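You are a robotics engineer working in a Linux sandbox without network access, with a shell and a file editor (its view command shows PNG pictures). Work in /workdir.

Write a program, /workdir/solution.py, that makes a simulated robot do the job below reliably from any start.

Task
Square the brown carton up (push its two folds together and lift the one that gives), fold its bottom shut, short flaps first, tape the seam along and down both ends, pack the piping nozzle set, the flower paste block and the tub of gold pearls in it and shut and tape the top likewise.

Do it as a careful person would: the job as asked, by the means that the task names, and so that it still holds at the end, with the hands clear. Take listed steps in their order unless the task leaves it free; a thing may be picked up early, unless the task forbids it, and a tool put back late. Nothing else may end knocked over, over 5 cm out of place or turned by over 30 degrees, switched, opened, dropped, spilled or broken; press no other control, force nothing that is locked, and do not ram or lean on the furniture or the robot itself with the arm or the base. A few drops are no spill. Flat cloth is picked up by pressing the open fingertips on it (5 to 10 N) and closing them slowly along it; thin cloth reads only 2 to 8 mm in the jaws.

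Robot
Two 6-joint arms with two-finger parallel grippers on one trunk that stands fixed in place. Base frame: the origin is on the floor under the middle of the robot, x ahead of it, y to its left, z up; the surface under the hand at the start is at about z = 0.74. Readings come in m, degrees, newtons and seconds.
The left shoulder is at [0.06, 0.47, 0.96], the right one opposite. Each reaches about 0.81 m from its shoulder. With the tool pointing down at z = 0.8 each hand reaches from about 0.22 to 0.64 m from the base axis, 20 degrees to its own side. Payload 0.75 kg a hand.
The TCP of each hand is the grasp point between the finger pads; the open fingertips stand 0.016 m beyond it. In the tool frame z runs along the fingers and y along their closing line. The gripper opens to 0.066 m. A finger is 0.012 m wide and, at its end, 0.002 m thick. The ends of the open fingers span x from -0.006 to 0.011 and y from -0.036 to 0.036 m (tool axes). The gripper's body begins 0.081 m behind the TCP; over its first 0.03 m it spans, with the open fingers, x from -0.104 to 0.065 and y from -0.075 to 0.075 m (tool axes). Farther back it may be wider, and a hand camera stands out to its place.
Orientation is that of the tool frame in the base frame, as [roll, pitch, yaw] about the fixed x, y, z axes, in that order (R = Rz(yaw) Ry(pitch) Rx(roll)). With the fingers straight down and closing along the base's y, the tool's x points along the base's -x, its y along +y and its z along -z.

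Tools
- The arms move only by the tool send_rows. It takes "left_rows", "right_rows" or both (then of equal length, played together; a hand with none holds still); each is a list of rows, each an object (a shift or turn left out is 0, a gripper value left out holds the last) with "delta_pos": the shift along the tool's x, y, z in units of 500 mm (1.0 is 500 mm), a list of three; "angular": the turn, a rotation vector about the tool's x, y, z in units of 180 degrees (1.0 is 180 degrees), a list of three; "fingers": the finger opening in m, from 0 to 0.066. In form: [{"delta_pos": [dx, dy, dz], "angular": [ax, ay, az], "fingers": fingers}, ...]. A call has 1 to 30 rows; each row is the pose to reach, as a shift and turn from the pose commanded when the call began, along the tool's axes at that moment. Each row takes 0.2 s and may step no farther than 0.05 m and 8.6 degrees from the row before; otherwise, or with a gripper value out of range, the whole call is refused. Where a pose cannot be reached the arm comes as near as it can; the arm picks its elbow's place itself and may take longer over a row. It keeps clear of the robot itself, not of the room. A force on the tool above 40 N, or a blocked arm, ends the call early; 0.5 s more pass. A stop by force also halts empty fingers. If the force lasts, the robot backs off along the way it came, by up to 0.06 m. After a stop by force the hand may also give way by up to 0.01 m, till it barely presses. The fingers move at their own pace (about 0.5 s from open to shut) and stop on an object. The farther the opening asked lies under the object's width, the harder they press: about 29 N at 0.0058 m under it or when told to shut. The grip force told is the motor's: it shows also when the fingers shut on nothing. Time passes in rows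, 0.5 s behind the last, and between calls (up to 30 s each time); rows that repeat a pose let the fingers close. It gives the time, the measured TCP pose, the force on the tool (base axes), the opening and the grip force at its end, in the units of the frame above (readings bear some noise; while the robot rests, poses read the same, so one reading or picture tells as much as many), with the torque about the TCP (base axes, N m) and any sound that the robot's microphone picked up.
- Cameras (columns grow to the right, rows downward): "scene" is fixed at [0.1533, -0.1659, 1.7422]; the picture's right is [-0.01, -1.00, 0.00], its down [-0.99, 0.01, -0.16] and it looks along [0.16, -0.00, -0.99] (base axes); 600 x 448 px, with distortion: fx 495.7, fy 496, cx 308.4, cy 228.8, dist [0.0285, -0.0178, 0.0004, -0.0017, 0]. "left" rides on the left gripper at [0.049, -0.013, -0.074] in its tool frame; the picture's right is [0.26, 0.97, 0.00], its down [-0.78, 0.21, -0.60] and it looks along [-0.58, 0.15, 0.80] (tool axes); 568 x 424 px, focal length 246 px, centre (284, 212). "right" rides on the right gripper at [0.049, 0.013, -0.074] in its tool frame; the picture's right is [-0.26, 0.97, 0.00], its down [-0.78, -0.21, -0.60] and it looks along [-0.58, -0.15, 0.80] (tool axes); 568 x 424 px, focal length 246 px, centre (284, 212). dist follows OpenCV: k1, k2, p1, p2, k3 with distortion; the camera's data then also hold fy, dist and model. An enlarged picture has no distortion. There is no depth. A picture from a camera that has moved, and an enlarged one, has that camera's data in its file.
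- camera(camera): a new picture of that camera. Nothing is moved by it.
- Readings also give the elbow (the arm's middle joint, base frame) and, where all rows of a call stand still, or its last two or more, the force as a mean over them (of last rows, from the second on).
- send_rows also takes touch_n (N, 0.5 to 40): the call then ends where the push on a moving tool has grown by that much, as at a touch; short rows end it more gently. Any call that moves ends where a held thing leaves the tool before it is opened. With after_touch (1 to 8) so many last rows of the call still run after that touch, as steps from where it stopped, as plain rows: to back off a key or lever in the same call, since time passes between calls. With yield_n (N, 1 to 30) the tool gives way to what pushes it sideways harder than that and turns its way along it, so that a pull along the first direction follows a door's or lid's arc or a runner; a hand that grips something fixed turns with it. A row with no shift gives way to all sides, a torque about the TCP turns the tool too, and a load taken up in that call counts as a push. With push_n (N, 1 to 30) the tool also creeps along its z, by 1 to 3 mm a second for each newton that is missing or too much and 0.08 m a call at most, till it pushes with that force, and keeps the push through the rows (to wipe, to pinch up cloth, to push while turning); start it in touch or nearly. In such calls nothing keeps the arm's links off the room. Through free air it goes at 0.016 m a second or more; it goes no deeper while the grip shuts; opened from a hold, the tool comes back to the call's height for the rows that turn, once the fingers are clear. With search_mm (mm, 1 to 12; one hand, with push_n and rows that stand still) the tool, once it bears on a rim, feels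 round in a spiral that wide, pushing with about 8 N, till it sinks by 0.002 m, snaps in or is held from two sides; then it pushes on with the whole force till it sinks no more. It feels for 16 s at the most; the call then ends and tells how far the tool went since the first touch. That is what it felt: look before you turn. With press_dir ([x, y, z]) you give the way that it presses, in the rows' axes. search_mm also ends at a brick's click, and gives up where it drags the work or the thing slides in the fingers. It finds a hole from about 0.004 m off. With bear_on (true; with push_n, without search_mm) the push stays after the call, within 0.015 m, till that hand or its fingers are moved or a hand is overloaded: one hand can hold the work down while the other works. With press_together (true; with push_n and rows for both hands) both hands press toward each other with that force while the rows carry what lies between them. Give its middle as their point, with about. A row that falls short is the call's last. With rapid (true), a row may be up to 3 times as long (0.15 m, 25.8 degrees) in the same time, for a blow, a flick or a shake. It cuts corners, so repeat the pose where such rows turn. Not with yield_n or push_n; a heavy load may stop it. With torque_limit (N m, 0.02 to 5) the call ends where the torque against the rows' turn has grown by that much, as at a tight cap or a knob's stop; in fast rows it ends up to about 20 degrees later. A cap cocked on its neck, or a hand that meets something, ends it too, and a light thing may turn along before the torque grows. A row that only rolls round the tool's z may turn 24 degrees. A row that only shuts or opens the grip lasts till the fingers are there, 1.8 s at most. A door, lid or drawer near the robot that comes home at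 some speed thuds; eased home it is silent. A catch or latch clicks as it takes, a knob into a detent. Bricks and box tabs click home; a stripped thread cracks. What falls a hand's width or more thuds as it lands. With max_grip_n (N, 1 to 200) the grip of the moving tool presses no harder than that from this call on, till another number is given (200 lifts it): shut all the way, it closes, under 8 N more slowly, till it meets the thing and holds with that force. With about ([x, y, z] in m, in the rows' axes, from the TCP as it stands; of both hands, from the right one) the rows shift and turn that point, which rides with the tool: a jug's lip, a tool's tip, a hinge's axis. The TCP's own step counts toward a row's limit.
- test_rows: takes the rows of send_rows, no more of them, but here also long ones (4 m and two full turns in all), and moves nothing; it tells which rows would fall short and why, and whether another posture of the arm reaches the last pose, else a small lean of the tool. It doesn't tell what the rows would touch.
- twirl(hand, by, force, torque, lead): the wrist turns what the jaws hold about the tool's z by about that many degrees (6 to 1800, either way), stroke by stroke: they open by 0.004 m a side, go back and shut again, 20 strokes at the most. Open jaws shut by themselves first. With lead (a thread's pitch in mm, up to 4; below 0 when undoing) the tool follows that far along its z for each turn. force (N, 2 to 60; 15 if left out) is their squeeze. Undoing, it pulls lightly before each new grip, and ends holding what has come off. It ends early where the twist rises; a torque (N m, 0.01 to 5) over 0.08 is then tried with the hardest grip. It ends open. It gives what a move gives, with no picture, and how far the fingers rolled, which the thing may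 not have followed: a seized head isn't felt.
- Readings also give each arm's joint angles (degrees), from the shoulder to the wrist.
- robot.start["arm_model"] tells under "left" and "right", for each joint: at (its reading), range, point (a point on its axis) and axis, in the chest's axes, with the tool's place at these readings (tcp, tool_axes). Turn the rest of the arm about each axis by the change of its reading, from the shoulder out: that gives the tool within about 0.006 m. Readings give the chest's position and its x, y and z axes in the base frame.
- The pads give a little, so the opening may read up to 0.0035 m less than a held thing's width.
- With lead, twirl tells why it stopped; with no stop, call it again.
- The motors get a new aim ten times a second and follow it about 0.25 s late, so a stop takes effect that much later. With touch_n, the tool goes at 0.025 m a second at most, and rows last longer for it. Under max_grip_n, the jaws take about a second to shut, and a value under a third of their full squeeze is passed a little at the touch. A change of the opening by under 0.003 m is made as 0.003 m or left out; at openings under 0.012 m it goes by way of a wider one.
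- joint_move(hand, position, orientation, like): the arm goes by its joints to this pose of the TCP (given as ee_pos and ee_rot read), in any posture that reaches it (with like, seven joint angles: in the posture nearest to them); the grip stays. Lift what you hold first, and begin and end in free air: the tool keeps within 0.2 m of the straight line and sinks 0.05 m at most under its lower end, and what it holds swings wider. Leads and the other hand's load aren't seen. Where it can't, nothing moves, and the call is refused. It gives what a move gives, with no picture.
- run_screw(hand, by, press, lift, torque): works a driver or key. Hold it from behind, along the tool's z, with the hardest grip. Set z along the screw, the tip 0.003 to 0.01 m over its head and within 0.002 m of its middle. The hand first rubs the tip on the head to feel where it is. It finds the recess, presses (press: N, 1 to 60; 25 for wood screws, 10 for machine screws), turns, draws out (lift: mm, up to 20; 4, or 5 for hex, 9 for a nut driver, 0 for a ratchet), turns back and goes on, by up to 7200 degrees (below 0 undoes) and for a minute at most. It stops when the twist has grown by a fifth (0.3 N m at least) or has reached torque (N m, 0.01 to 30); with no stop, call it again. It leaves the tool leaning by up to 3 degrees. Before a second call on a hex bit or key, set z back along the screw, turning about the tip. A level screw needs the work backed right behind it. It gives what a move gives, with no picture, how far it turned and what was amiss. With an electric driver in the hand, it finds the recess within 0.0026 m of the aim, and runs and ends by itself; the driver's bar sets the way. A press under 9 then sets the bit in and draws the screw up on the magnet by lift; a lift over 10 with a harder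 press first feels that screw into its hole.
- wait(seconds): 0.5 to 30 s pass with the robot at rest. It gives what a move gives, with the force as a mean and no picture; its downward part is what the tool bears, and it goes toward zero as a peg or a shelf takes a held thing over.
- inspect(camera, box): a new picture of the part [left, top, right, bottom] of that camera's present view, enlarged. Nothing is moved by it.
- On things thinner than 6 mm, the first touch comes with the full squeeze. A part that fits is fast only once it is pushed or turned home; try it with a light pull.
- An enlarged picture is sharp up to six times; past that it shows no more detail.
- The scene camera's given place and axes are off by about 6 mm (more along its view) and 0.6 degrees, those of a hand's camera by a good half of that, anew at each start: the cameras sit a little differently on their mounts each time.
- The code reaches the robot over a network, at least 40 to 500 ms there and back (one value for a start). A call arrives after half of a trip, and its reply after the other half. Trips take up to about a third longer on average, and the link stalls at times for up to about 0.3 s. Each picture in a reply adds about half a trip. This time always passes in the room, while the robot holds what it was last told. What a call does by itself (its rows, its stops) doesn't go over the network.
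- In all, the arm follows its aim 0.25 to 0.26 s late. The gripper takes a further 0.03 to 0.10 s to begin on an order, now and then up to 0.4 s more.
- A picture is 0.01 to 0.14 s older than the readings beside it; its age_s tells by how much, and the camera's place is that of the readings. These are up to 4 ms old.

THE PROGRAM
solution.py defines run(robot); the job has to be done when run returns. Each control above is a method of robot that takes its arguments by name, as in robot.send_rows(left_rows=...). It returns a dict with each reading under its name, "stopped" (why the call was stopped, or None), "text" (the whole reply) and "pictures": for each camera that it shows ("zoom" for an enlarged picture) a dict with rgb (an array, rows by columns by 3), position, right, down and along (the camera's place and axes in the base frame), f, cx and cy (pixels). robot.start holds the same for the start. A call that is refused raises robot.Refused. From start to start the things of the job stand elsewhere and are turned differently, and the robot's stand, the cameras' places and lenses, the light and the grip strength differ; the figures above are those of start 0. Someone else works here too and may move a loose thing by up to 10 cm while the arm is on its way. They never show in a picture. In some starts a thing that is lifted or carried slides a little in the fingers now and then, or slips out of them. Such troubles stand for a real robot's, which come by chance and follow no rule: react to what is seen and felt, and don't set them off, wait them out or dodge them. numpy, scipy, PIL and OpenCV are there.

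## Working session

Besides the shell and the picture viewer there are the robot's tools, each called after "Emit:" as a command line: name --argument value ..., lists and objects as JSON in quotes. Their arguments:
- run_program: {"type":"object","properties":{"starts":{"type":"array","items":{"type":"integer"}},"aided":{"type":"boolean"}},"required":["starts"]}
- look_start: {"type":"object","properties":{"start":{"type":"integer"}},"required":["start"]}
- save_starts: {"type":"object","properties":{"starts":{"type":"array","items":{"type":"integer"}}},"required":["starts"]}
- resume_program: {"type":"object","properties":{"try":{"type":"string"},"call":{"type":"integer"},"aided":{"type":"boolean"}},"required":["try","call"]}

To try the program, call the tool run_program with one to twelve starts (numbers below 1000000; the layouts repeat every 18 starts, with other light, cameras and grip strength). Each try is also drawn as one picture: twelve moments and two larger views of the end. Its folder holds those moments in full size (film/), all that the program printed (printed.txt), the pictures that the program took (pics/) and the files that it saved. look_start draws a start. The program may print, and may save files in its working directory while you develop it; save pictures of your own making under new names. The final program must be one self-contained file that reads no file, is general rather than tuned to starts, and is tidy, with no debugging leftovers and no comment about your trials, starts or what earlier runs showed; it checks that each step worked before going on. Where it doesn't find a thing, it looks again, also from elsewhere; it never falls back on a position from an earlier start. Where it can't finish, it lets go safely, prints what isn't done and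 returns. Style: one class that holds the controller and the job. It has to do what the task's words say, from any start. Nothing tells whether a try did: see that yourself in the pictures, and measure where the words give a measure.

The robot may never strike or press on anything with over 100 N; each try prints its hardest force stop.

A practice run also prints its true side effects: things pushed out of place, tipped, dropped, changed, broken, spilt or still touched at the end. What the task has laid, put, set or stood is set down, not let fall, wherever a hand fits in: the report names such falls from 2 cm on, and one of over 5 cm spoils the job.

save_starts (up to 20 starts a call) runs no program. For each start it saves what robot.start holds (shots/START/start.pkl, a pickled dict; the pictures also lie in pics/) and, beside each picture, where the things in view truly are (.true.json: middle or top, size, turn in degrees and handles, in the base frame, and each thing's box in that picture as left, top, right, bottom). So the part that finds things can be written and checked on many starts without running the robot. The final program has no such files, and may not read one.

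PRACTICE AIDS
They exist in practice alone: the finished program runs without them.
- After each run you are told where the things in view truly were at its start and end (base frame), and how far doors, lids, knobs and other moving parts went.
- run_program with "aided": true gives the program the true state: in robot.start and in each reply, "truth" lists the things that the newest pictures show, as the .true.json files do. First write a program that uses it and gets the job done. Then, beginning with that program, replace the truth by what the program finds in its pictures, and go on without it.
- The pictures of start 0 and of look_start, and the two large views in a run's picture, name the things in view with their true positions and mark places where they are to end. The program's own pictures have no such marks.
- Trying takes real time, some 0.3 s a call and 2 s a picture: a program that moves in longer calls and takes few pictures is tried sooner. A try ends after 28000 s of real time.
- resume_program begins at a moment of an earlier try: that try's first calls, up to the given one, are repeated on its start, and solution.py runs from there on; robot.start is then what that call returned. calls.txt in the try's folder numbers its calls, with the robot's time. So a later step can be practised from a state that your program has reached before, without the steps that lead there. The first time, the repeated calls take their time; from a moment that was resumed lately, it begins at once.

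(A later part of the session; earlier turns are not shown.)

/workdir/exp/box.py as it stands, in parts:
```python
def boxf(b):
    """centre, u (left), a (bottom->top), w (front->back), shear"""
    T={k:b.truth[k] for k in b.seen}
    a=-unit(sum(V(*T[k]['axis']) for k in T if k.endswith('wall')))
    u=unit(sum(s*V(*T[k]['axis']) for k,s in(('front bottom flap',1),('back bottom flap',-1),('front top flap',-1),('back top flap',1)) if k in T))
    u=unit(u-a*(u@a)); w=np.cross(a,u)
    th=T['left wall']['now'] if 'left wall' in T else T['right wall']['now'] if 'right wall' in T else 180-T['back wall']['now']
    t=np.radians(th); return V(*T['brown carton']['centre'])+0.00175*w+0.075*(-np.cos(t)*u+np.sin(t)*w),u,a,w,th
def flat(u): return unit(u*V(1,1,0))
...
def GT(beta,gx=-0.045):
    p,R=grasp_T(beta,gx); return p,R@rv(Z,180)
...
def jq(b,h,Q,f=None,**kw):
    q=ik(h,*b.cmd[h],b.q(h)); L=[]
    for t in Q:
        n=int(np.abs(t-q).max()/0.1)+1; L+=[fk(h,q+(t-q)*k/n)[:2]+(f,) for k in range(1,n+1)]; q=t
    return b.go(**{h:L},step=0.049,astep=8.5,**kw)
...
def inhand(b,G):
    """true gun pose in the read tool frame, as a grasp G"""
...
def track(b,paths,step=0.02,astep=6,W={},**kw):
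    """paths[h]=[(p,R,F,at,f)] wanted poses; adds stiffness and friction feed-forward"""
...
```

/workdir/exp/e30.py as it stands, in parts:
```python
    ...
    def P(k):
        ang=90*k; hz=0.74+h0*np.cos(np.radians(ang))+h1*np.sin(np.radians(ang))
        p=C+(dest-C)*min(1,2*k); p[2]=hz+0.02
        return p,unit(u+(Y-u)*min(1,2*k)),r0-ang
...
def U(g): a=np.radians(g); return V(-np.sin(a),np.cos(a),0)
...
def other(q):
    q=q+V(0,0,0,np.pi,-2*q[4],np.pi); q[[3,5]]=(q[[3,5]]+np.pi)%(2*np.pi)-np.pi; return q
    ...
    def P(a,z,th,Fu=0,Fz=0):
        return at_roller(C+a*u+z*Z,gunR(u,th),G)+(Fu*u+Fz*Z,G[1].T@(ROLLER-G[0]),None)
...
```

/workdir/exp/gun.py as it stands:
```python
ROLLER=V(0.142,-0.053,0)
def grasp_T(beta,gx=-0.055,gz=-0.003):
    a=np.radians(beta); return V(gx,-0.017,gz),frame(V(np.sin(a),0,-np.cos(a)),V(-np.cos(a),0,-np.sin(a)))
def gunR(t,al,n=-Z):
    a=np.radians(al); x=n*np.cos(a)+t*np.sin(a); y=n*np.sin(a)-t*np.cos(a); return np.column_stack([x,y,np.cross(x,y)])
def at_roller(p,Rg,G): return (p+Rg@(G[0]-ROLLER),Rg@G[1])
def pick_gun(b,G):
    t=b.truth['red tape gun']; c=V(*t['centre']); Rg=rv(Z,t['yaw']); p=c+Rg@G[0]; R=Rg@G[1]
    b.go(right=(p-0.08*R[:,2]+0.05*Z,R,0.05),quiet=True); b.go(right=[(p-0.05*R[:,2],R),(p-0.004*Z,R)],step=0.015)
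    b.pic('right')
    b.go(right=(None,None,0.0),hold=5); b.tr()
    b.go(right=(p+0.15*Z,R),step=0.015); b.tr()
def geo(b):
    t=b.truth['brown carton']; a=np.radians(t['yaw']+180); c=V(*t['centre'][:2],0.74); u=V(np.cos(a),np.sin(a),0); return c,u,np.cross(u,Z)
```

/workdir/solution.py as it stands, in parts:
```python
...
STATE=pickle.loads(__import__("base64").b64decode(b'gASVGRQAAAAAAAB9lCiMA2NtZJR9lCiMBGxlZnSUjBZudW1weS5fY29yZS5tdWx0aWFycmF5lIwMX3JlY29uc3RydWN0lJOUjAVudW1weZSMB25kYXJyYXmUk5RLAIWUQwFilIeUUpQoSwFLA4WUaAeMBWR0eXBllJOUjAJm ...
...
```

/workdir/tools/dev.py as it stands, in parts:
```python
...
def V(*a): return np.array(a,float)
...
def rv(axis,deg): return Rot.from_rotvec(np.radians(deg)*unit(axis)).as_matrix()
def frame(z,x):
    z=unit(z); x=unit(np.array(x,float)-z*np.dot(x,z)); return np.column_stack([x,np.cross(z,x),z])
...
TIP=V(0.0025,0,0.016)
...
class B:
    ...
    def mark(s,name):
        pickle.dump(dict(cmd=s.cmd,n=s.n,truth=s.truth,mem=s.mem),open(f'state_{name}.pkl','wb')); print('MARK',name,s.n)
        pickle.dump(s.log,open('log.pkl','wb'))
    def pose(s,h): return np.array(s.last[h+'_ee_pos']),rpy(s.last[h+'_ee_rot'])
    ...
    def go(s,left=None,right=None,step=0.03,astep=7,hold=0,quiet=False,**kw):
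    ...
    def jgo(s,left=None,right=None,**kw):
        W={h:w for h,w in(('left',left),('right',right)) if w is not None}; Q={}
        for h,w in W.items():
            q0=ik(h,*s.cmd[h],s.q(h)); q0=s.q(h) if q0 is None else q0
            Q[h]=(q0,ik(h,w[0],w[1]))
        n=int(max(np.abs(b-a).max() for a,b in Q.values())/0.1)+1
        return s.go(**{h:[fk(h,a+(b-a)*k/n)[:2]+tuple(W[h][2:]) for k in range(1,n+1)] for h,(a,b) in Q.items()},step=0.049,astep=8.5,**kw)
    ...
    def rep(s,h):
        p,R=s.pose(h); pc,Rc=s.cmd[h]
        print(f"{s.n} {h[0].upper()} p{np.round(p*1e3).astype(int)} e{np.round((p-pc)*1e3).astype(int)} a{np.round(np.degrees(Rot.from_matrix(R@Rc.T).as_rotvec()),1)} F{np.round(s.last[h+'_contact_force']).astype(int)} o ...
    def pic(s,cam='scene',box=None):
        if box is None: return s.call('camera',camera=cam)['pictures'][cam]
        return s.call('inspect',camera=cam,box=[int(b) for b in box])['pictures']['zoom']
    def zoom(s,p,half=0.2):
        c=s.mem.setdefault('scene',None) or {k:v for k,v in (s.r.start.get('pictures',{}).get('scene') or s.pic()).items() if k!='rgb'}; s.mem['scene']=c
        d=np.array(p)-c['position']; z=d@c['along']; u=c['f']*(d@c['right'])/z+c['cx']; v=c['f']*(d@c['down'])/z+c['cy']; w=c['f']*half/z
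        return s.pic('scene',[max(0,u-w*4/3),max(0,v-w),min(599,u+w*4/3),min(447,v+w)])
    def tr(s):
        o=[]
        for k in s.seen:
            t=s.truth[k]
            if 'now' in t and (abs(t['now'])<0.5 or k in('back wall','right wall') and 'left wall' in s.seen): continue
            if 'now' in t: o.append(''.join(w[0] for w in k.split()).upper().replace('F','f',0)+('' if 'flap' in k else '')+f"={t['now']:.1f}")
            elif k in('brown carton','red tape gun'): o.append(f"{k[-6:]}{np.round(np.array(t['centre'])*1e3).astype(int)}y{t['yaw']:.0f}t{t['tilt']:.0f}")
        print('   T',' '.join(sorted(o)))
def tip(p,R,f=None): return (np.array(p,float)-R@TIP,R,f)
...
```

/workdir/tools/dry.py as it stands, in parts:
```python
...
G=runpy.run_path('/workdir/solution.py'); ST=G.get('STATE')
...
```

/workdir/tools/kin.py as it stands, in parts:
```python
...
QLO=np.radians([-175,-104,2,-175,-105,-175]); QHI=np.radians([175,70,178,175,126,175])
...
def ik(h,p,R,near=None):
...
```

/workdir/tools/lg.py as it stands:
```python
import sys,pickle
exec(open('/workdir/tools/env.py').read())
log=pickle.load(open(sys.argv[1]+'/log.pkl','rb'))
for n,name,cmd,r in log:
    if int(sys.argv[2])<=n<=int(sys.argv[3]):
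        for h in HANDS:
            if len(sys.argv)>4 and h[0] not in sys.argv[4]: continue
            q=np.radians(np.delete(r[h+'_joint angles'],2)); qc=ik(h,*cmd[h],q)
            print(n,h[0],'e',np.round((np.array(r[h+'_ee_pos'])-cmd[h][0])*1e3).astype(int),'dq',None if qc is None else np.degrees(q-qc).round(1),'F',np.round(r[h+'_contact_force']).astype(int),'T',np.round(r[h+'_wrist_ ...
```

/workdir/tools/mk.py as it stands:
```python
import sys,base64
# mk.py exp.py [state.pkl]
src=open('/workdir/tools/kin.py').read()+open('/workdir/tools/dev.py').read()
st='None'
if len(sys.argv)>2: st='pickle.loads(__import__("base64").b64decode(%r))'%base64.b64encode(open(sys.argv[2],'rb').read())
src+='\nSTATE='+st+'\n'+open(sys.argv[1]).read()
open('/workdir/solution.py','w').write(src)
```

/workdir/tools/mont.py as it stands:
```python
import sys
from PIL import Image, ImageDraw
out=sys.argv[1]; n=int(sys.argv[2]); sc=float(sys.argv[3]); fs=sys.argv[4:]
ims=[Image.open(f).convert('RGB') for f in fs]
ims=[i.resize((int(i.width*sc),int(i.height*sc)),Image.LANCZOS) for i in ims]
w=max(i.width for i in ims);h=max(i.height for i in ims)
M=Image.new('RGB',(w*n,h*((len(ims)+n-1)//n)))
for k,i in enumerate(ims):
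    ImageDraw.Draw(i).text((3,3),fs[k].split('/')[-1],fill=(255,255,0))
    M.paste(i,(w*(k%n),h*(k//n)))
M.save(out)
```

View /workdir/out/m.png

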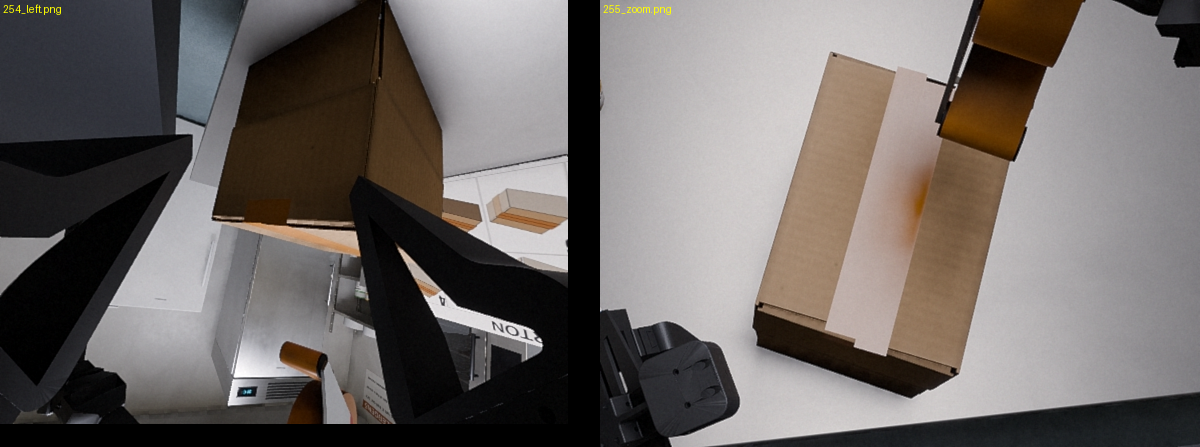

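```bash
cd /workdir
cat tools/env.py; cat > /tmp/k1.py <<'E'
exec(open('/workdir/tools/env.py').read())
def pads(C,n,roll,tau,half=0.0785,y0=None):
    # n: outward normal of wall; roll about n-axis given as matrix
    x0=-Z   # tool x down => housing up ; tool x up => housing down
    pass
def flip_pose(C,g,axis,s,k,sg,t0,t1,r0):
    u=U(g); v=np.cross(u,Z); a,half=(v,0.0785) if axis=='v' else (u,0.1085)
    n=s*a; R=frame(-n,Z); R=rv(a,sg*(180*k+r0))@R
    tau=t0+(-t1-t0)*k; R=R@rv(Y,-tau)
    return tip(C+half*n,R)[:2]
PTS=np.array([[-0.125,y,z] for y in(-.025,.025) for z in(-.085,-.13)]+[[.065,0,-.062],[.065,0,-.086]]+[[x,y,z] for x in(-.03,.03) for y in(-.075,.075) for z in(-.07,-.1)]+[[x,y,-.2] for x in(-.04,.04) for y in(-.04,.04)])
for axis,g in(('v',58),('v',75),('v',90),('u',0),('u',20)):
  for sg in(1,-1):
    for h,s in(('left',1),('right',-1)):
      for br in(0,1):
        Q=[];q=None;lo=9;pl=9
        for k in np.linspace(0,1,13):
            C=V(0.35,-0.04,0.866+(0.80-0.866)*k+0.11*np.sin(np.pi*k)**.5)
            p,R=flip_pose(C,g,axis,s,k,sg,25,30,0); q=ik(h,p,R,q)
            if q is None: break
            if k==0 and br: q=other(q)
            Q.append(np.degrees(q)); P=p+PTS@R.T; lo=min(lo,P[:,2].min()-.74); pl=min(pl,np.maximum(P[:,0]-.174,P[:,2]-.86).min())
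        if q is None: print(axis,g,sg,h,'reach'); break
        Q=np.array(Q)
        for j in(3,5): Q[:,j]-=360*np.round((Q[:,j].max()+Q[:,j].min())/720)
        ok=(np.radians(Q)>QLO).all() and (np.radians(Q)<QHI).all()
        if ok: print(axis,g,sg,h,br,'q2',Q[:,1].min().round(),Q[:,1].max().round(),'q3',Q[:,2].min().round(),Q[:,2].max().round(),'q4',Q[[0,6,-1],3].round(),'q5',Q[:,4].min().round(),Q[:,4].max().round(),'q6',Q[[0,-1],5].round(),'tab %.3f plate %.3f'%(lo,pl))
E
python3 /tmp/k1.py
```

```text
exec(open('/workdir/tools/kin.py').read()+open('/workdir/tools/dev.py').read()+open('/workdir/exp/gun.py').read()+open('/workdir/exp/box.py').read())
def show(h,poses):
    q=None
    for t in poses:
        n=ik(h,t[0],t[1],q)
        S=V(0.06,0.47 if h=='left' else -0.47,0.96)
        print(h[0],None if n is None else np.degrees(n).round().astype(int),round(np.linalg.norm(t[0]-t[1][:,2]*HAND-S),3)); q=q if n is None else n
v 58 1 left 1 q2 41.0 53.0 q3 63.0 89.0 q4 [-111.  -90. -114.] q5 -95.0 -70.0 q6 [-120.   57.] tab 0.045 plate 0.139
v 58 -1 left 0 q2 40.0 57.0 q3 56.0 84.0 q4 [69. 88. 66.] q5 71.0 98.0 q6 [  60. -123.] tab 0.045 plate 0.181
v 75 1 left 1 q2 31.0 43.0 q3 93.0 111.0 q4 [-96. -75. -96.] q5 -80.0 -54.0 q6 [-129.   47.] tab 0.045 plate 0.087
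v 75 1 right 1 q2 12.0 28.0 q3 135.0 145.0 q4 [-50. -38. -45.] q5 -74.0 -46.0 q6 [-159.   14.] tab 0.045 plate 0.030
v 75 -1 left 0 q2 28.0 43.0 q3 88.0 108.0 q4 [ 84. 100.  84.] q5 55.0 82.0 q6 [  51. -133.] tab 0.045 plate 0.129
v 75 -1 right 0 q2 9.0 28.0 q3 133.0 144.0 q4 [130. 133. 135.] q5 46.0 75.0 q6 [  21. -166.] tab 0.045 plate 0.052
v 90 1 left 1 q2 24.0 36.0 q3 111.0 125.0 q4 [-74. -54. -71.] q5 -71.0 -43.0 q6 [-141.   34.] tab 0.045 plate 0.058
v 90 1 right 1 q2 19.0 32.0 q3 121.0 135.0 q4 [-80. -64. -76.] q5 -79.0 -51.0 q6 [-146.   28.] tab 0.045 plate 0.058
v 90 -1 left 0 q2 21.0 36.0 q3 108.0 123.0 q4 [106. 118. 109.] q5 44.0 73.0 q6 [  39. -146.] tab 0.045 plate 0.086
v 90 -1 right 0 q2 15.0 32.0 q3 117.0 133.0 q4 [100. 109. 104.] q5 51.0 80.0 q6 [  34. -152.] tab 0.045 plate 0.086
u 0 1 left 1 q2 22.0 34.0 q3 115.0 129.0 q4 [-75. -57. -73.] q5 -74.0 -46.0 q6 [-143.   32.] tab 0.045 plate 0.058
u 0 1 right 1 q2 18.0 31.0 q3 123.0 138.0 q4 [-83. -69. -79.] q5 -81.0 -53.0 q6 [-147.   26.] tab 0.045 plate 0.058
u 0 -1 left 0 q2 18.0 34.0 q3 112.0 127.0 q4 [105. 115. 107.] q5 47.0 75.0 q6 [  37. -148.] tab 0.045 plate 0.086
u 0 -1 right 0 q2 14.0 31.0 q3 120.0 135.0 q4 [ 97. 105. 101.] q5 53.0 83.0 q6 [  33. -154.] tab 0.045 plate 0.086
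u 20 1 left 1 q2 13.0 29.0 q3 131.0 139.0 q4 [-28. -17. -25.] q5 -69.0 -40.0 q6 [-167.   10.] tab 0.045 plate 0.010
u 20 1 right 1 q2 29.0 40.0 q3 96.0 115.0 q4 [-108.  -90. -108.] q5 -93.0 -66.0 q6 [-135.   41.] tab 0.045 plate 0.110
u 20 -1 left 0 q2 12.0 29.0 q3 131.0 139.0 q4 [152. 152. 155.] q5 39.0 70.0 q6 [  13. -170.] tab 0.045 plate 0.028
u 20 -1 right 0 q2 27.0 40.0 q3 91.0 111.0 q4 [72. 86. 72.] q5 66.0 95.0 q6 [  45. -139.] tab 0.045 plate 0.154
```

```bash
cd /workdir && cat >> exp/box.py <<'E'
def wall_pose(C,n,half,roll,tau,F=0,f=0.066,gap=0):
    """open fingertips on the wall with outward normal n; roll: matrix; housing down at roll=I"""
    R=roll@frame(-n,Z)@rv(Y,-tau); return tip(C+(half+gap)*n,R)[:2]+(-F*n,TIP,f)
E
cat exp/gun.py exp/box.py > exp/e31.py; cat >> exp/e31.py <<'E'
def run(robot):
    b=B(robot,STATE); b.mem.pop('trk'); G=GT(35); b.pic(); C,u=boxf(b)[:2]; u=flat(u); G=inhand(b,G)
    p,R=b.cmd['left']; b.go(left=(p+0.1*Z+0.05*Y,R),quiet=True)
    b.jgo(left=(V(0.3,0.2,1.1),frame(-Z-0.3*Y,-X)),quiet=True)
    Rg=rv(Z,30); c=V(0.43,-0.52,0.769); P=lambda z:(c+Rg@G[0]+z*Z,Rg@G[1])
    jq(b,'right',[ik('right',*P(0.25))]); b.pic(); G=inhand(b,G)
    W={'right':(5.5,G[1].T@(V(0.03,0,0)-G[0]))}
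    track(b,{'right':[P(0.04)+(0*Z,0*Z,None)]},W=W); b.rep('right')
    track(b,{'right':[P(0.0)+(0*Z,0*Z,None),P(0)+(-6*Z,0*Z,None)]},W=W,step=0.008); b.rep('right'); b.pic(); b.tr()
    b.go(right=(None,None,0.05),hold=2,quiet=True); p,R=b.pose('right'); b.go(right=[(p-0.05*R[:,2],R),(p+0.15*Z-0.05*R[:,2],R)],quiet=True); b.pic(); b.tr()
    for nm,x,fs in(('a',Z,(0.066,0.05,0.0)),('b',X,(0.066,))):
        R=frame(-Y,x); b.jgo(left=(V(0.33,-0.05,1.2),R,0.066),quiet=True)
        for f in fs:
            b.go(left=(None,None,f),hold=2,quiet=True); b.zoom(V(0.33,0.02,1.2),0.13); b.mem['m%s%d'%(nm,f*1e3)]=b.pose('left')
    b.mark('a'); b.pic(); C,u=boxf(b)[:2]; u=flat(u); v=np.cross(u,Z); g0=np.degrees(np.arctan2(-u[0],u[1])); C[2]=0.85; print(C,g0)
    S={'left':1,'right':-1}
    def pads(C,g,k,F,gap=0,up=0):
        v=np.cross(U(g),Z); return {h:wall_pose(C+up*Z,s*v,0.0785,rv(s*v,-s*180*k),25-60*k,F,gap=gap) for h,s in S.items()}
    def mv(L,**k):
        track(b,{h:[l[h] for l in L] for h in S},**k); print(b.n,*[np.round((b.pose(h)[0]-L[-1][h][0])*1e3) for h in S]); b.pic(); b.tr()
    b.jgo(**{h:t[:2]+(0.066,) for h,t in pads(C,g0,0,0,0.05,0.1).items()},quiet=True)
    mv([pads(C,g0,0,0,0.04),pads(C,g0,0,0,0.01)]); mv([pads(C,g0,0,0,0),pads(C,g0,0,6)],step=0.008); b.mark('b')
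    D=V(0.36,0.0,0.93)
    mv([pads(C+0.02*Z,g0,0,6),pads(D,85,0,6)],step=0.012)
    mv([pads(D,85,k,6) for k in np.linspace(0,0.5,13)[1:]],astep=7.9); mv([pads(D,85,k,6) for k in np.linspace(0.5,1,13)[1:]],astep=7.9)
    E=V(0.36,0.04,0.81); mv([pads(E+0.02*Z,85,1,6),pads(E-0.01*Z,85,1,6)],step=0.01); b.mark('c')
    mv([pads(E,85,1,0),pads(E,85,1,0,0.03),pads(E,85,1,0,0.08,0.15)],step=0.015); b.mark('d')
E
python3 tools/mk.py exp/e31.py runs/037_start15/state_d.pkl && python3 tools/dry.py runs/037_start15 199 v | cut -c1-150
```

```text
   gun unseen
204 R p[ 400 -557 1016] e[0 0 0] a[-0.  0.  0.] F[-3 -3 -7] o21.6 q[-31 -13 119  35  60 104]
   gun unseen
206 R p[ 401 -554  808] e[0 0 0] a[0. 0. 0.] F[-3 -3 -7] o21.6 q[-31  15 136  75  32  53]
207 R p[ 402 -558  766] e[0 0 0] a[-0.  0. -0.] F[-3 -3 -7] o21.6 q[-31  24 135  88  30  38]
   T BBF=90.3 BTF=4.4 FBF=90.2 FTF=-0.8 LBF=90.0 LW=87.6 RBF=90.0 carton[341 -99 866]y-23t90 pe gun[ 440  -88 1187]y-158t86
   T BBF=90.3 BTF=4.4 FBF=90.2 FTF=-0.8 LBF=90.0 LW=87.6 RBF=90.0 carton[341 -99 866]y-23t90 pe gun[ 440  -88 1187]y-158t86
MARK a 221
[ 0.3761 -0.0308  0.85  ] 65.10453245473109
224 [ 2. -3.  1.] [ 2.  2. -0.]
   T BBF=90.3 BTF=4.4 FBF=90.2 FTF=-0.8 LBF=90.0 LW=87.6 RBF=90.0 carton[341 -99 866]y-23t90 pe gun[ 440  -88 1187]y-158t86
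226 [-17. -19.   3.] [2. 8. 6.]
   T BBF=90.3 BTF=4.4 FBF=90.2 FTF=-0.8 LBF=90.0 LW=87.6 RBF=90.0 carton[341 -99 866]y-23t90 pe gun[ 440  -88 1187]y-158t86
MARK b 227
228 [-12. -11.  12.] [-6.  9. 13.]
   T BBF=90.3 BTF=4.4 FBF=90.2 FTF=-0.8 LBF=90.0 LW=87.6 RBF=90.0 carton[341 -99 866]y-23t90 pe gun[ 440  -88 1187]y-158t86
230 [-9. -9. -0.] [-6.  7.  1.]
   T BBF=90.3 BTF=4.4 FBF=90.2 FTF=-0.8 LBF=90.0 LW=87.6 RBF=90.0 carton[341 -99 866]y-23t90 pe gun[ 440  -88 1187]y-158t86
232 [-14. -10.  10.] [-10.   7.  10.]
   T BBF=90.3 BTF=4.4 FBF=90.2 FTF=-0.8 LBF=90.0 LW=87.6 RBF=90.0 carton[341 -99 866]y-23t90 pe gun[ 440  -88 1187]y-158t86
234 [ -6. -12.   4.] [-7. 14.  7.]
   T BBF=90.3 BTF=4.4 FBF=90.2 FTF=-0.8 LBF=90.0 LW=87.6 RBF=90.0 carton[341 -99 866]y-23t90 pe gun[ 440  -88 1187]y-158t86
MARK c 235
236 [ 2.  1. 10.] [ 2. -0. 12.]
   T BBF=90.3 BTF=4.4 FBF=90.2 FTF=-0.8 LBF=90.0 LW=87.6 RBF=90.0 carton[341 -99 866]y-23t90 pe gun[ 440  -88 1187]y-158t86
MARK d 237
dry ok, calls to 237 sim s 63/workdir/solution.py:53: UserWarning: Gimbal lock detected. Setting third angle to zero since it is not possible to uniquely determine all angles.
  r=getattr(s.r,name)(**kw); s.n+=1; s.eat(r)
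```

Emit:
resume_program --try "runs/037_start15" --call 199 --aided true

```text
start 15: the program ran to its end; ended at 417 s after 38 calls; force stops 2, the hardest at 40 N; side effects: kit carton back bottom is still touched; kit carton front bottom is still touched; picture: runs/038_start15/film.png
truly, at the start (base frame, m): brown carton middle [0.429, 0.009, 0.742], turned -82.0 degrees; piping nozzle set middle [0.338, 0.259, 0.76], turned -52.0 degrees; brown carton inside top [0.385, 0.002, 0.818], turned -82.0 degrees; flower paste block middle [0.457, 0.253, 0.757], turned 19.0 degrees; tub of gold pearls middle [0.557, 0.218, 0.772], turned -65.0 degrees; brown carton back bottom flap middle [0.363, -0.153, 0.751], turned to 0.0 degrees (shut 90.0, open 0.0); brown carton back wall middle [0.451, -0.14, 0.751], turned to 178.0 degrees (shut 90.0, open 0.0); brown carton front bottom flap middle [0.341, -0.004, 0.742], turned to 0.0 degrees (shut 90.0, open 0.0); brown carton left bottom flap middle [0.34, 0.026, 0.748], turned to 0.0 degrees (shut 90.0, open 0.0); brown carton left wall middle [0.424, 0.038, 0.748], turned to 2.0 degrees (shut 90.0, open 0.0); brown carton back top flap middle [0.539, -0.127, 0.751], turned to 0.0 degrees (shut 90.0, open 0.0); brown carton front top flap middle [0.517, 0.022, 0.742], turned to 0.0 degrees (shut 90.0, open 0.0); brown carton left top flap middle [0.508, 0.051, 0.748], turned to 0.0 degrees (shut 90.0, open 0.0); red tape gun middle [0.421, -0.368, 0.769], turned 25.0 degrees; carton leaflet middle [0.738, -0.047, 0.873], turned -94.0 degrees
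truly, at the end (base frame, m): brown carton middle [0.462, -0.079, 0.866], turned 4.0 degrees; piping nozzle set middle [0.338, 0.259, 0.76], turned -52.0 degrees; brown carton inside top [0.457, -0.002, 0.911], turned 4.0 degrees; flower paste block middle [0.458, 0.254, 0.757], turned 19.0 degrees; tub of gold pearls middle [0.557, 0.218, 0.772], turned -65.0 degrees; brown carton left bottom flap middle [0.391, -0.008, 0.913], turned to 90.0 degrees (shut 90.0, open 0.0); brown carton left wall middle [0.353, -0.009, 0.866], turned to 87.6 degrees (shut 90.0, open 0.0); brown carton front bottom flap middle [0.459, -0.04, 0.917], turned to 90.3 degrees (shut 90.0, open 0.0); brown carton back bottom flap middle [0.46, 0.037, 0.916], turned to 90.2 degrees (shut 90.0, open 0.0); brown carton back wall middle [0.458, 0.075, 0.866], turned to 92.3 degrees (shut 90.0, open 0.0); brown carton back top flap middle [0.458, 0.068, 0.777], turned to 9.1 degrees (shut 90.0, open 0.0); brown carton left top flap middle [0.353, -0.009, 0.781], turned to -0.1 degrees (shut 90.0, open 0.0); brown carton right bottom flap middle [0.528, 0.004, 0.913], turned to 90.0 degrees (shut 90.0, open 0.0); brown carton right wall middle [0.567, 0.005, 0.866], turned to 87.6 degrees (shut 90.0, open 0.0); carton leaflet middle [0.738, -0.047, 0.873], turned -94.0 degrees
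truly, parts that move: brown carton back bottom flap turns from 90 (shut) to 0 (open) degrees: 0 at the start, 0 to 90.3 on the way, 90.2 at the end; brown carton back wall turns from 90 (shut) to 0 (open) degrees: 178 at the start, 92.3 to 178 on the way, 92.3 at the end; brown carton front bottom flap turns from 90 (shut) to 0 (open) degrees: 0 at the start, 0 to 90.3 on the way, 90.3 at the end; brown carton left bottom flap turns from 90 (shut) to 0 (open) degrees: 0 at the start, 0 to 90.7 on the way, 90 at the end; brown carton left wall turns from 90 (shut) to 0 (open) degrees: 2 at the start, 2 to 87.7 on the way, 87.6 at the end; brown carton back top flap turns from 90 (shut) to 0 (open) degrees: 0 at the start, -4 to 9.1 on the way, 9.1 at the end; brown carton front top flap turns from 90 (shut) to 0 (open) degrees: 0 at the start, 0 to 0 on the way, 0 at the end; brown carton left top flap turns from 90 (shut) to 0 (open) degrees: 0 at the start, -0.1 to 0 on the way, -0.1 at the end
   inhand tcp [-35. -23.  -5.] dw [ 1.9 -1.1 -1.4] droller [-0. -4. 11.]
204 R p[ 410 -557 1001] e[ -1   0 -13] a[1.  1.7 0.4] F[ 6 -2 -4] o21.6 q[-29  -9 118  34  58 104]
   inhand tcp [-39. -19.  -2.] dw [-0.4  0.6  2.8] droller [ 3.  8. -4.]
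206 R p[ 406 -549  805] e[-1  3 -4] a[0.6 0.2 0.4] F[ 0 -1 -2] o21.6 q[-29  16 136  78  30  52]
207 R p[ 406 -548  764] e[-2  7 -2] a[ 1.  -0.2  0.5] F[-2  3  3] o21.6 q[-29  24 136  93  29  35]
   T BBF=90.3 BTF=4.4 FBF=90.2 LBF=90.0 LW=87.6 RBF=90.0 carton[341 -99 866]y-23t90 pe gun[ 440 -516  769]y29t0
   T BBF=90.3 BTF=4.4 FBF=90.2 LBF=90.0 LW=87.6 RBF=90.0 carton[341 -99 866]y-23t90 pe gun[ 440 -515  769]y29t0
MARK a 221
[ 0.3738 -0.0296  0.85  ] 67.02727866917134
224 [2. 0. 4.] [ 3.  1. -0.]
   T BBF=90.3 BTF=4.4 FBF=90.2 LBF=90.0 LW=87.6 RBF=90.0 carton[339 -97 866]y-24t90 pe gun[ 440 -515  769]y29t0
226 [15. 12.  2.] [ 5. -3. -2.]
   T BBF=90.3 BTF=4.2 FBF=90.2 LBF=90.0 LW=87.6 RBF=90.0 carton[345 -91 874]y-23t93 pe gun[ 440 -515  769]y29t0
MARK b 227
228 [-13. -12.   7.] [-7.  9.  6.]
   T BBF=90.3 BTF=4.5 FBF=90.2 LBF=90.0 LW=87.6 RBF=90.0 carton[ 373 -105  866]y-9t90
230 [-8. -6.  3.] [-9. 13. 19.]
   T BBF=90.2 BTF=6.1 FBF=90.2 LBF=89.9 LW=87.6 RBF=89.9 carton[424 -88 866]y0t90
232 [-12.  -9.   5.] [-7.  7.  2.]
   T BBF=90.2 BTF=4.6 FBF=90.2 LBF=89.9 LW=87.6 RBF=89.9 carton[464 -88 866]y5t90
  STOP stopped in row 12 (right hand): the force on the tool passed its limit at 40 N (the readings are from after the stop); the commanded pose is now the measured one
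234 [-11. -12.  37.] [  4.  30. 105.]
   T BBF=90.2 BTF=7.6 FBF=90.3 LBF=90.0 LW=87.6 RBF=90.0 carton[462 -81 866]y4t90
MARK c 235
  STOP stopped in row 7 (right hand): the force on the tool passed its limit at 40 N (the readings are from after the stop); the commanded pose is now the measured one
236 [ -10.  -86. -139.] [ 10. 112. -57.]
   T BBF=90.2 BTF=9.1 FBF=90.3 LBF=90.0 LW=87.6 RBF=90.0 carton[462 -79 866]y4t90
MARK d 237
```

View /workdir/runs/038_start15/film.png

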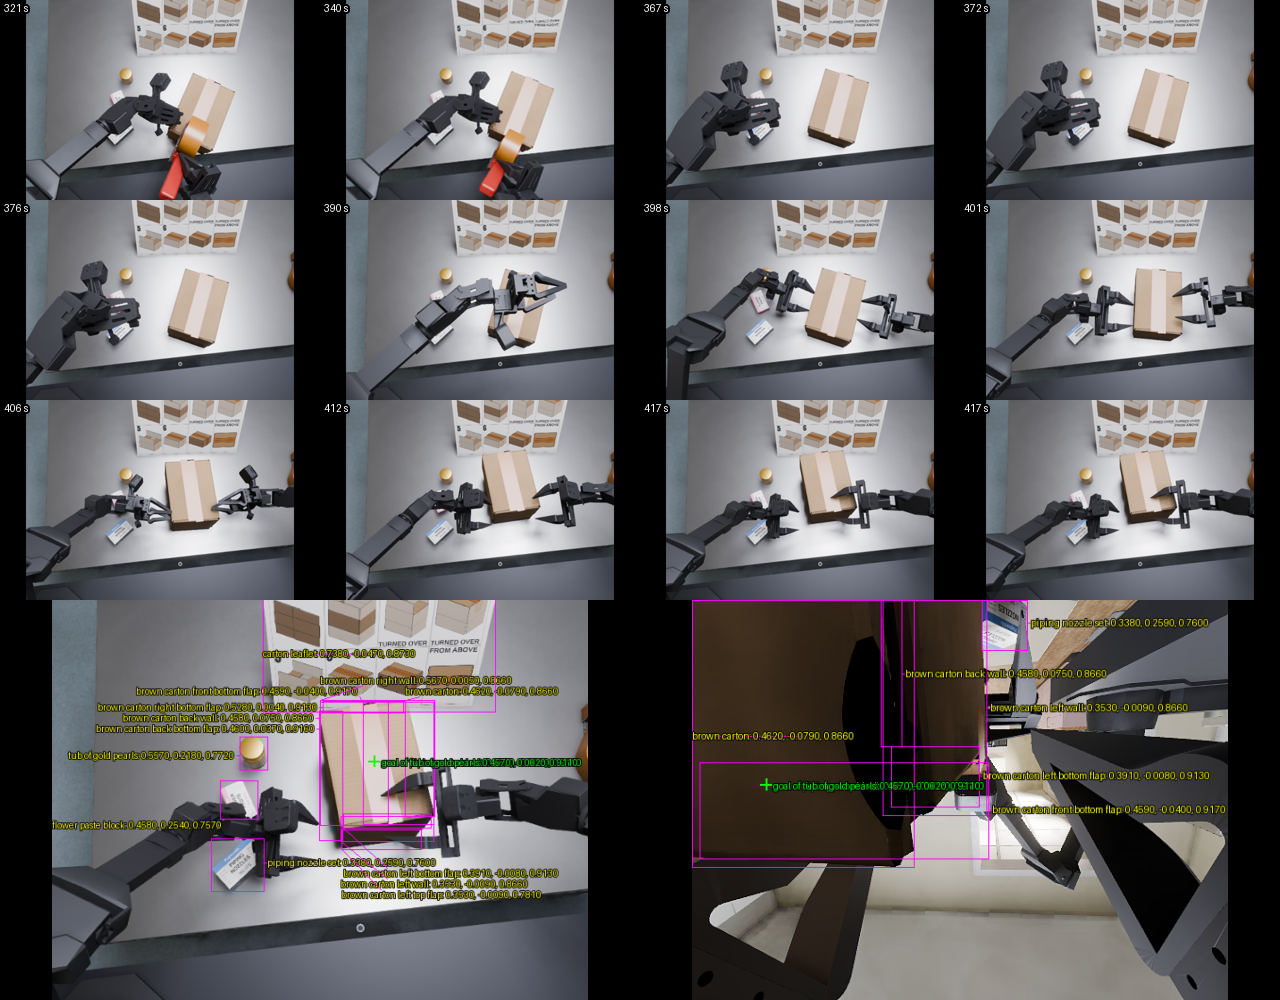

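```bash
cd /workdir && ls runs/038_start15/pics/*zoom*.png; python3 tools/mont.py out/m.png 2 1.0 $(ls runs/038_start15/pics/*zoom*.png); python3 tools/lg.py runs/038_start15 222 228
```

```text
runs/038_start15/pics/258_zoom.png
runs/038_start15/pics/273_zoom.png
runs/038_start15/pics/275_zoom.png
runs/038_start15/pics/277_zoom.png
runs/038_start15/pics/280_zoom.png
223 l e [-1  0  3] dq [ 0.1 -0.6  0.3 -0.  -0.3  0.4] F [-8  3  1] T [ 0.  -0.1  0.2] o 65.9
223 r e [1 0 2] dq [-0.   0.  -0.2  0.5  0.  -0.1] F [ 0 -1  1] T [0.2 0.  0. ] o 65.7
224 l e [0 3 3] dq [-0.2 -0.6  0.2 -0.7  0.4 -0. ] F [-5  5  2] T [-0.   0.1 -0.2] o 65.9
224 r e [ 1 -1  0] dq [-0.3 -0.   0.1 -0.2  0.1 -0.1] F [-3 -5  3] T [ 0.1 -0.   0. ] o 65.7
226 l e [31 31 -1] dq [-4.5 -0.5  0.2 -1.7 -0.5 -0.3] F [ 1 15  0] T [ 0.   0.  -0.4] o 65.9
226 r e [  3 -11  -8] dq [-1.2  0.2  0.8 -0.3 -0.8 -0.6] F [ -7 -15   2] T [0.2 0.  0.4] o 65.5
228 l e [-1 -1 -4] dq [ 0.2  0.6 -0.5 -0.9 -0.1  0.5] F [ 6 -4 -3] T [-0.1  0.  -0.2] o 65.9
228 r e [-1  0 -9] dq [ 0.1  1.1  0.1  0.4 -0.  -0.1] F [-1  0 -3] T [-0.1 -0.  -0.1] o 65.7
```

View /workdir/out/m.png

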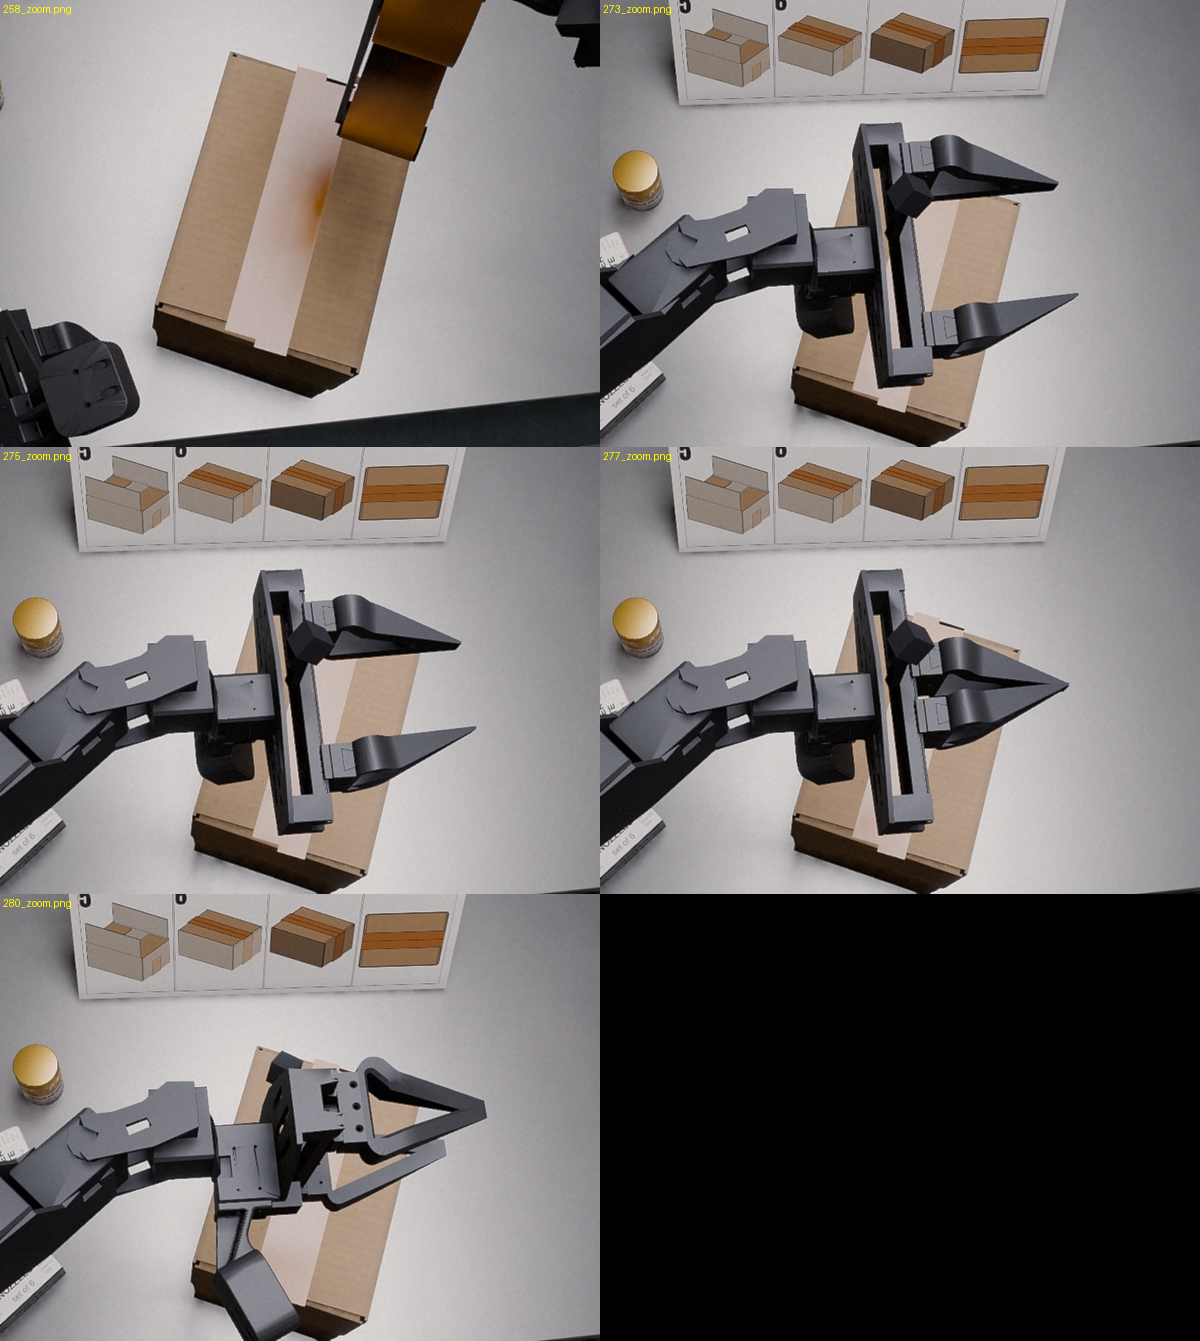

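```bash
cd /workdir && ls runs/038_start15/pics/*scene.png | tail -9; python3 - <<'E'
from PIL import Image
import glob
F=sorted(glob.glob('runs/038_start15/pics/*scene.png'))[-7:-4]
W=Image.new('RGB',(1500,400))
for i,f in enumerate(F): W.paste(Image.open(f).crop((130,100,380,300)).resize((500,400),Image.LANCZOS),(500*i,0))
W.save('out/m.png')
E
```

```text
runs/038_start15/pics/270_scene.png
runs/038_start15/pics/281_scene.png
runs/038_start15/pics/284_scene.png
runs/038_start15/pics/286_scene.png
runs/038_start15/pics/288_scene.png
runs/038_start15/pics/290_scene.png
runs/038_start15/pics/292_scene.png
runs/038_start15/pics/294_scene.png
runs/038_start15/pics/296_scene.png
```

View /workdir/out/m.png

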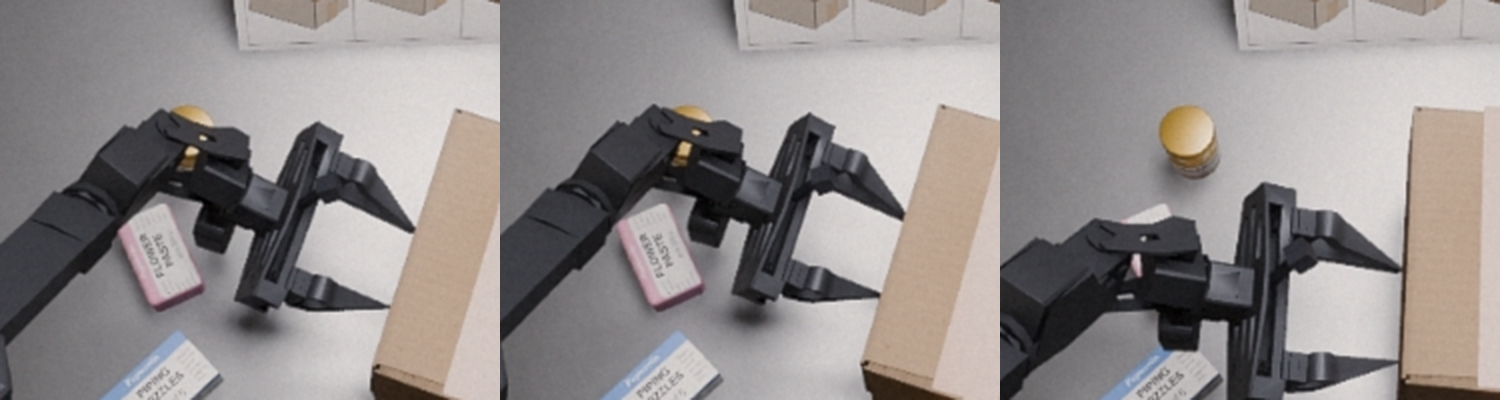

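```bash
cd /workdir && cat exp/gun.py exp/box.py > exp/e32.py; cat >> exp/e32.py <<'E'
def run(robot):
    b=B(robot,STATE); C=V(0.3738,-0.0296,0.85); g0=67; S={'left':1,'right':-1}; u=U(g0); v=np.cross(u,Z); M=np.array([u,v,Z])
    def pads(C,g,k,F,gap=0,up=0):
        v=np.cross(U(g),Z); return {h:wall_pose(C+up*Z,s*v,0.0785,rv(s*v,-s*180*k),25-60*k,F,gap=gap) for h,s in S.items()}
    def mv(L,**k):
        track(b,{h:[l[h] for l in L] for h in S},**k); b.pic(); t=b.truth['brown carton']
        print(b.n,*[(np.round(M@(b.pose(h)[0]+b.pose(h)[1]@TIP-C)*1e3),np.round(M@(b.cmd[h][0]-b.pose(h)[0])*1e3)) for h in S],np.round(M@(V(*t['centre'])-C)*1e3),t['yaw'],t['tilt'])
    for up in(0,0.01,0.02,0.035,0.05): mv([pads(C,g0,0,6,0,up)],step=0.005)
    b.mark('a')
    mv([pads(C,g0,0,12,0,0.05)],step=0.005); mv([pads(C,g0,0,12,0,0.065)],step=0.005)
E
python3 tools/mk.py exp/e32.py runs/038_start15/state_b.pkl && sed -i 's/print(b.n,\*\[(np.round/print(b.n,*["%s e%s"%(np.round/' solution.py && python3 tools/dry.py runs/038_start15 227
```

```text
dry ok, calls to 241 sim s 8
```

Emit:
resume_program --try "runs/038_start15" --call 227 --aided true

```text
start 15: the program ran to its end; ended at 408 s after 14 calls; force stops 0; side effects: none; picture: runs/039_start15/film.png
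truly, at the start (base frame, m): brown carton middle [0.429, 0.009, 0.742], turned -82.0 degrees; piping nozzle set middle [0.338, 0.259, 0.76], turned -52.0 degrees; brown carton inside top [0.385, 0.002, 0.818], turned -82.0 degrees; flower paste block middle [0.457, 0.253, 0.757], turned 19.0 degrees; tub of gold pearls middle [0.557, 0.218, 0.772], turned -65.0 degrees; brown carton back bottom flap middle [0.363, -0.153, 0.751], turned to 0.0 degrees (shut 90.0, open 0.0); brown carton back wall middle [0.451, -0.14, 0.751], turned to 178.0 degrees (shut 90.0, open 0.0); brown carton front bottom flap middle [0.341, -0.004, 0.742], turned to 0.0 degrees (shut 90.0, open 0.0); brown carton left bottom flap middle [0.34, 0.026, 0.748], turned to 0.0 degrees (shut 90.0, open 0.0); brown carton left wall middle [0.424, 0.038, 0.748], turned to 2.0 degrees (shut 90.0, open 0.0); brown carton back top flap middle [0.539, -0.127, 0.751], turned to 0.0 degrees (shut 90.0, open 0.0); brown carton front top flap middle [0.517, 0.022, 0.742], turned to 0.0 degrees (shut 90.0, open 0.0); brown carton left top flap middle [0.508, 0.051, 0.748], turned to 0.0 degrees (shut 90.0, open 0.0); red tape gun middle [0.421, -0.368, 0.769], turned 25.0 degrees; carton leaflet middle [0.738, -0.047, 0.873], turned -94.0 degrees
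truly, at the end (base frame, m): brown carton middle [0.343, -0.099, 0.888], turned -23.0 degrees; piping nozzle set middle [0.338, 0.259, 0.76], turned -52.0 degrees; brown carton inside top [0.375, -0.022, 0.919], turned -23.0 degrees; flower paste block middle [0.458, 0.254, 0.757], turned 19.0 degrees; tub of gold pearls middle [0.557, 0.218, 0.772], turned -65.0 degrees; brown carton back wall middle [0.406, 0.039, 0.862], turned to 92.4 degrees (shut 90.0, open 0.0); brown carton front bottom flap middle [0.361, -0.056, 0.932], turned to 90.2 degrees (shut 90.0, open 0.0); brown carton back bottom flap middle [0.395, 0.012, 0.918], turned to 90.2 degrees (shut 90.0, open 0.0); brown carton right bottom flap middle [0.442, -0.048, 0.921], turned to 89.9 degrees (shut 90.0, open 0.0); brown carton left bottom flap middle [0.314, 0.002, 0.922], turned to 89.9 degrees (shut 90.0, open 0.0); brown carton back top flap middle [0.398, 0.019, 0.776], turned to 9.5 degrees (shut 90.0, open 0.0); brown carton front top flap middle [0.337, -0.113, 0.801], turned to -0.2 degrees (shut 90.0, open 0.0); brown carton right wall middle [0.473, -0.071, 0.875], turned to 87.6 degrees (shut 90.0, open 0.0); brown carton left wall middle [0.276, 0.011, 0.875], turned to 87.6 degrees (shut 90.0, open 0.0); brown carton left top flap middle [0.27, -0.002, 0.791], turned to -0.1 degrees (shut 90.0, open 0.0); carton leaflet middle [0.738, -0.047, 0.873], turned -94.0 degrees
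truly, parts that move: brown carton back bottom flap turns from 90 (shut) to 0 (open) degrees: 0 at the start, 0 to 90.3 on the way, 90.2 at the end; brown carton back wall turns from 90 (shut) to 0 (open) degrees: 178 at the start, 92.4 to 178 on the way, 92.4 at the end; brown carton front bottom flap turns from 90 (shut) to 0 (open) degrees: 0 at the start, 0 to 90.2 on the way, 90.2 at the end; brown carton left bottom flap turns from 90 (shut) to 0 (open) degrees: 0 at the start, 0 to 90 on the way, 89.9 at the end; brown carton left wall turns from 90 (shut) to 0 (open) degrees: 2 at the start, 2 to 87.6 on the way, 87.6 at the end; brown carton back top flap turns from 90 (shut) to 0 (open) degrees: 0 at the start, 0 to 9.5 on the way, 9.5 at the end; brown carton front top flap turns from 90 (shut) to 0 (open) degrees: 0 at the start, -0.2 to 0 on the way, -0.2 at the end; brown carton left top flap turns from 90 (shut) to 0 (open) degrees: 0 at the start, -0.1 to 0 on the way, -0.1 at the end
229 [-10.  96.   1.] e[ 17. -41.   2.] [ -6. -79.  -3.] e[7. 9. 8.] [  3. -67.  24.] -23.0 93
231 [-9. 96.  9.] e[ 18. -40.  15.] [ -2. -76.  13.] e[ 6.  6. 13.] [  3. -66.  32.] -23.0 96
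233 [-8. 97. 19.] e[ 18. -40.  15.] [ -2. -76.  25.] e[ 7.  5. 11.] [  3. -67.  32.] -23.0 96
235 [-7. 96. 34.] e[ 16. -39.  15.] [ -1. -77.  39.] e[ 6.  6. 12.] [  2. -69.  31.] -23.0 96
237 [-6. 95. 48.] e[ 15. -39.  17.] [ -2. -76.  55.] e[ 6.  7. 13.] [  3. -71.  33.] -23.0 96
MARK a 237
239 [-5. 95. 49.] e[ 26. -60.  19.] [ -1. -75.  60.] e[ 9.  9. 14.] [  2. -72.  40.] -23.0 100
241 [-5. 94. 58.] e[ 26. -58.  24.] [ -0. -73.  78.] e[10.  7. 11.] [  1. -76.  47.] -23.0 103
```

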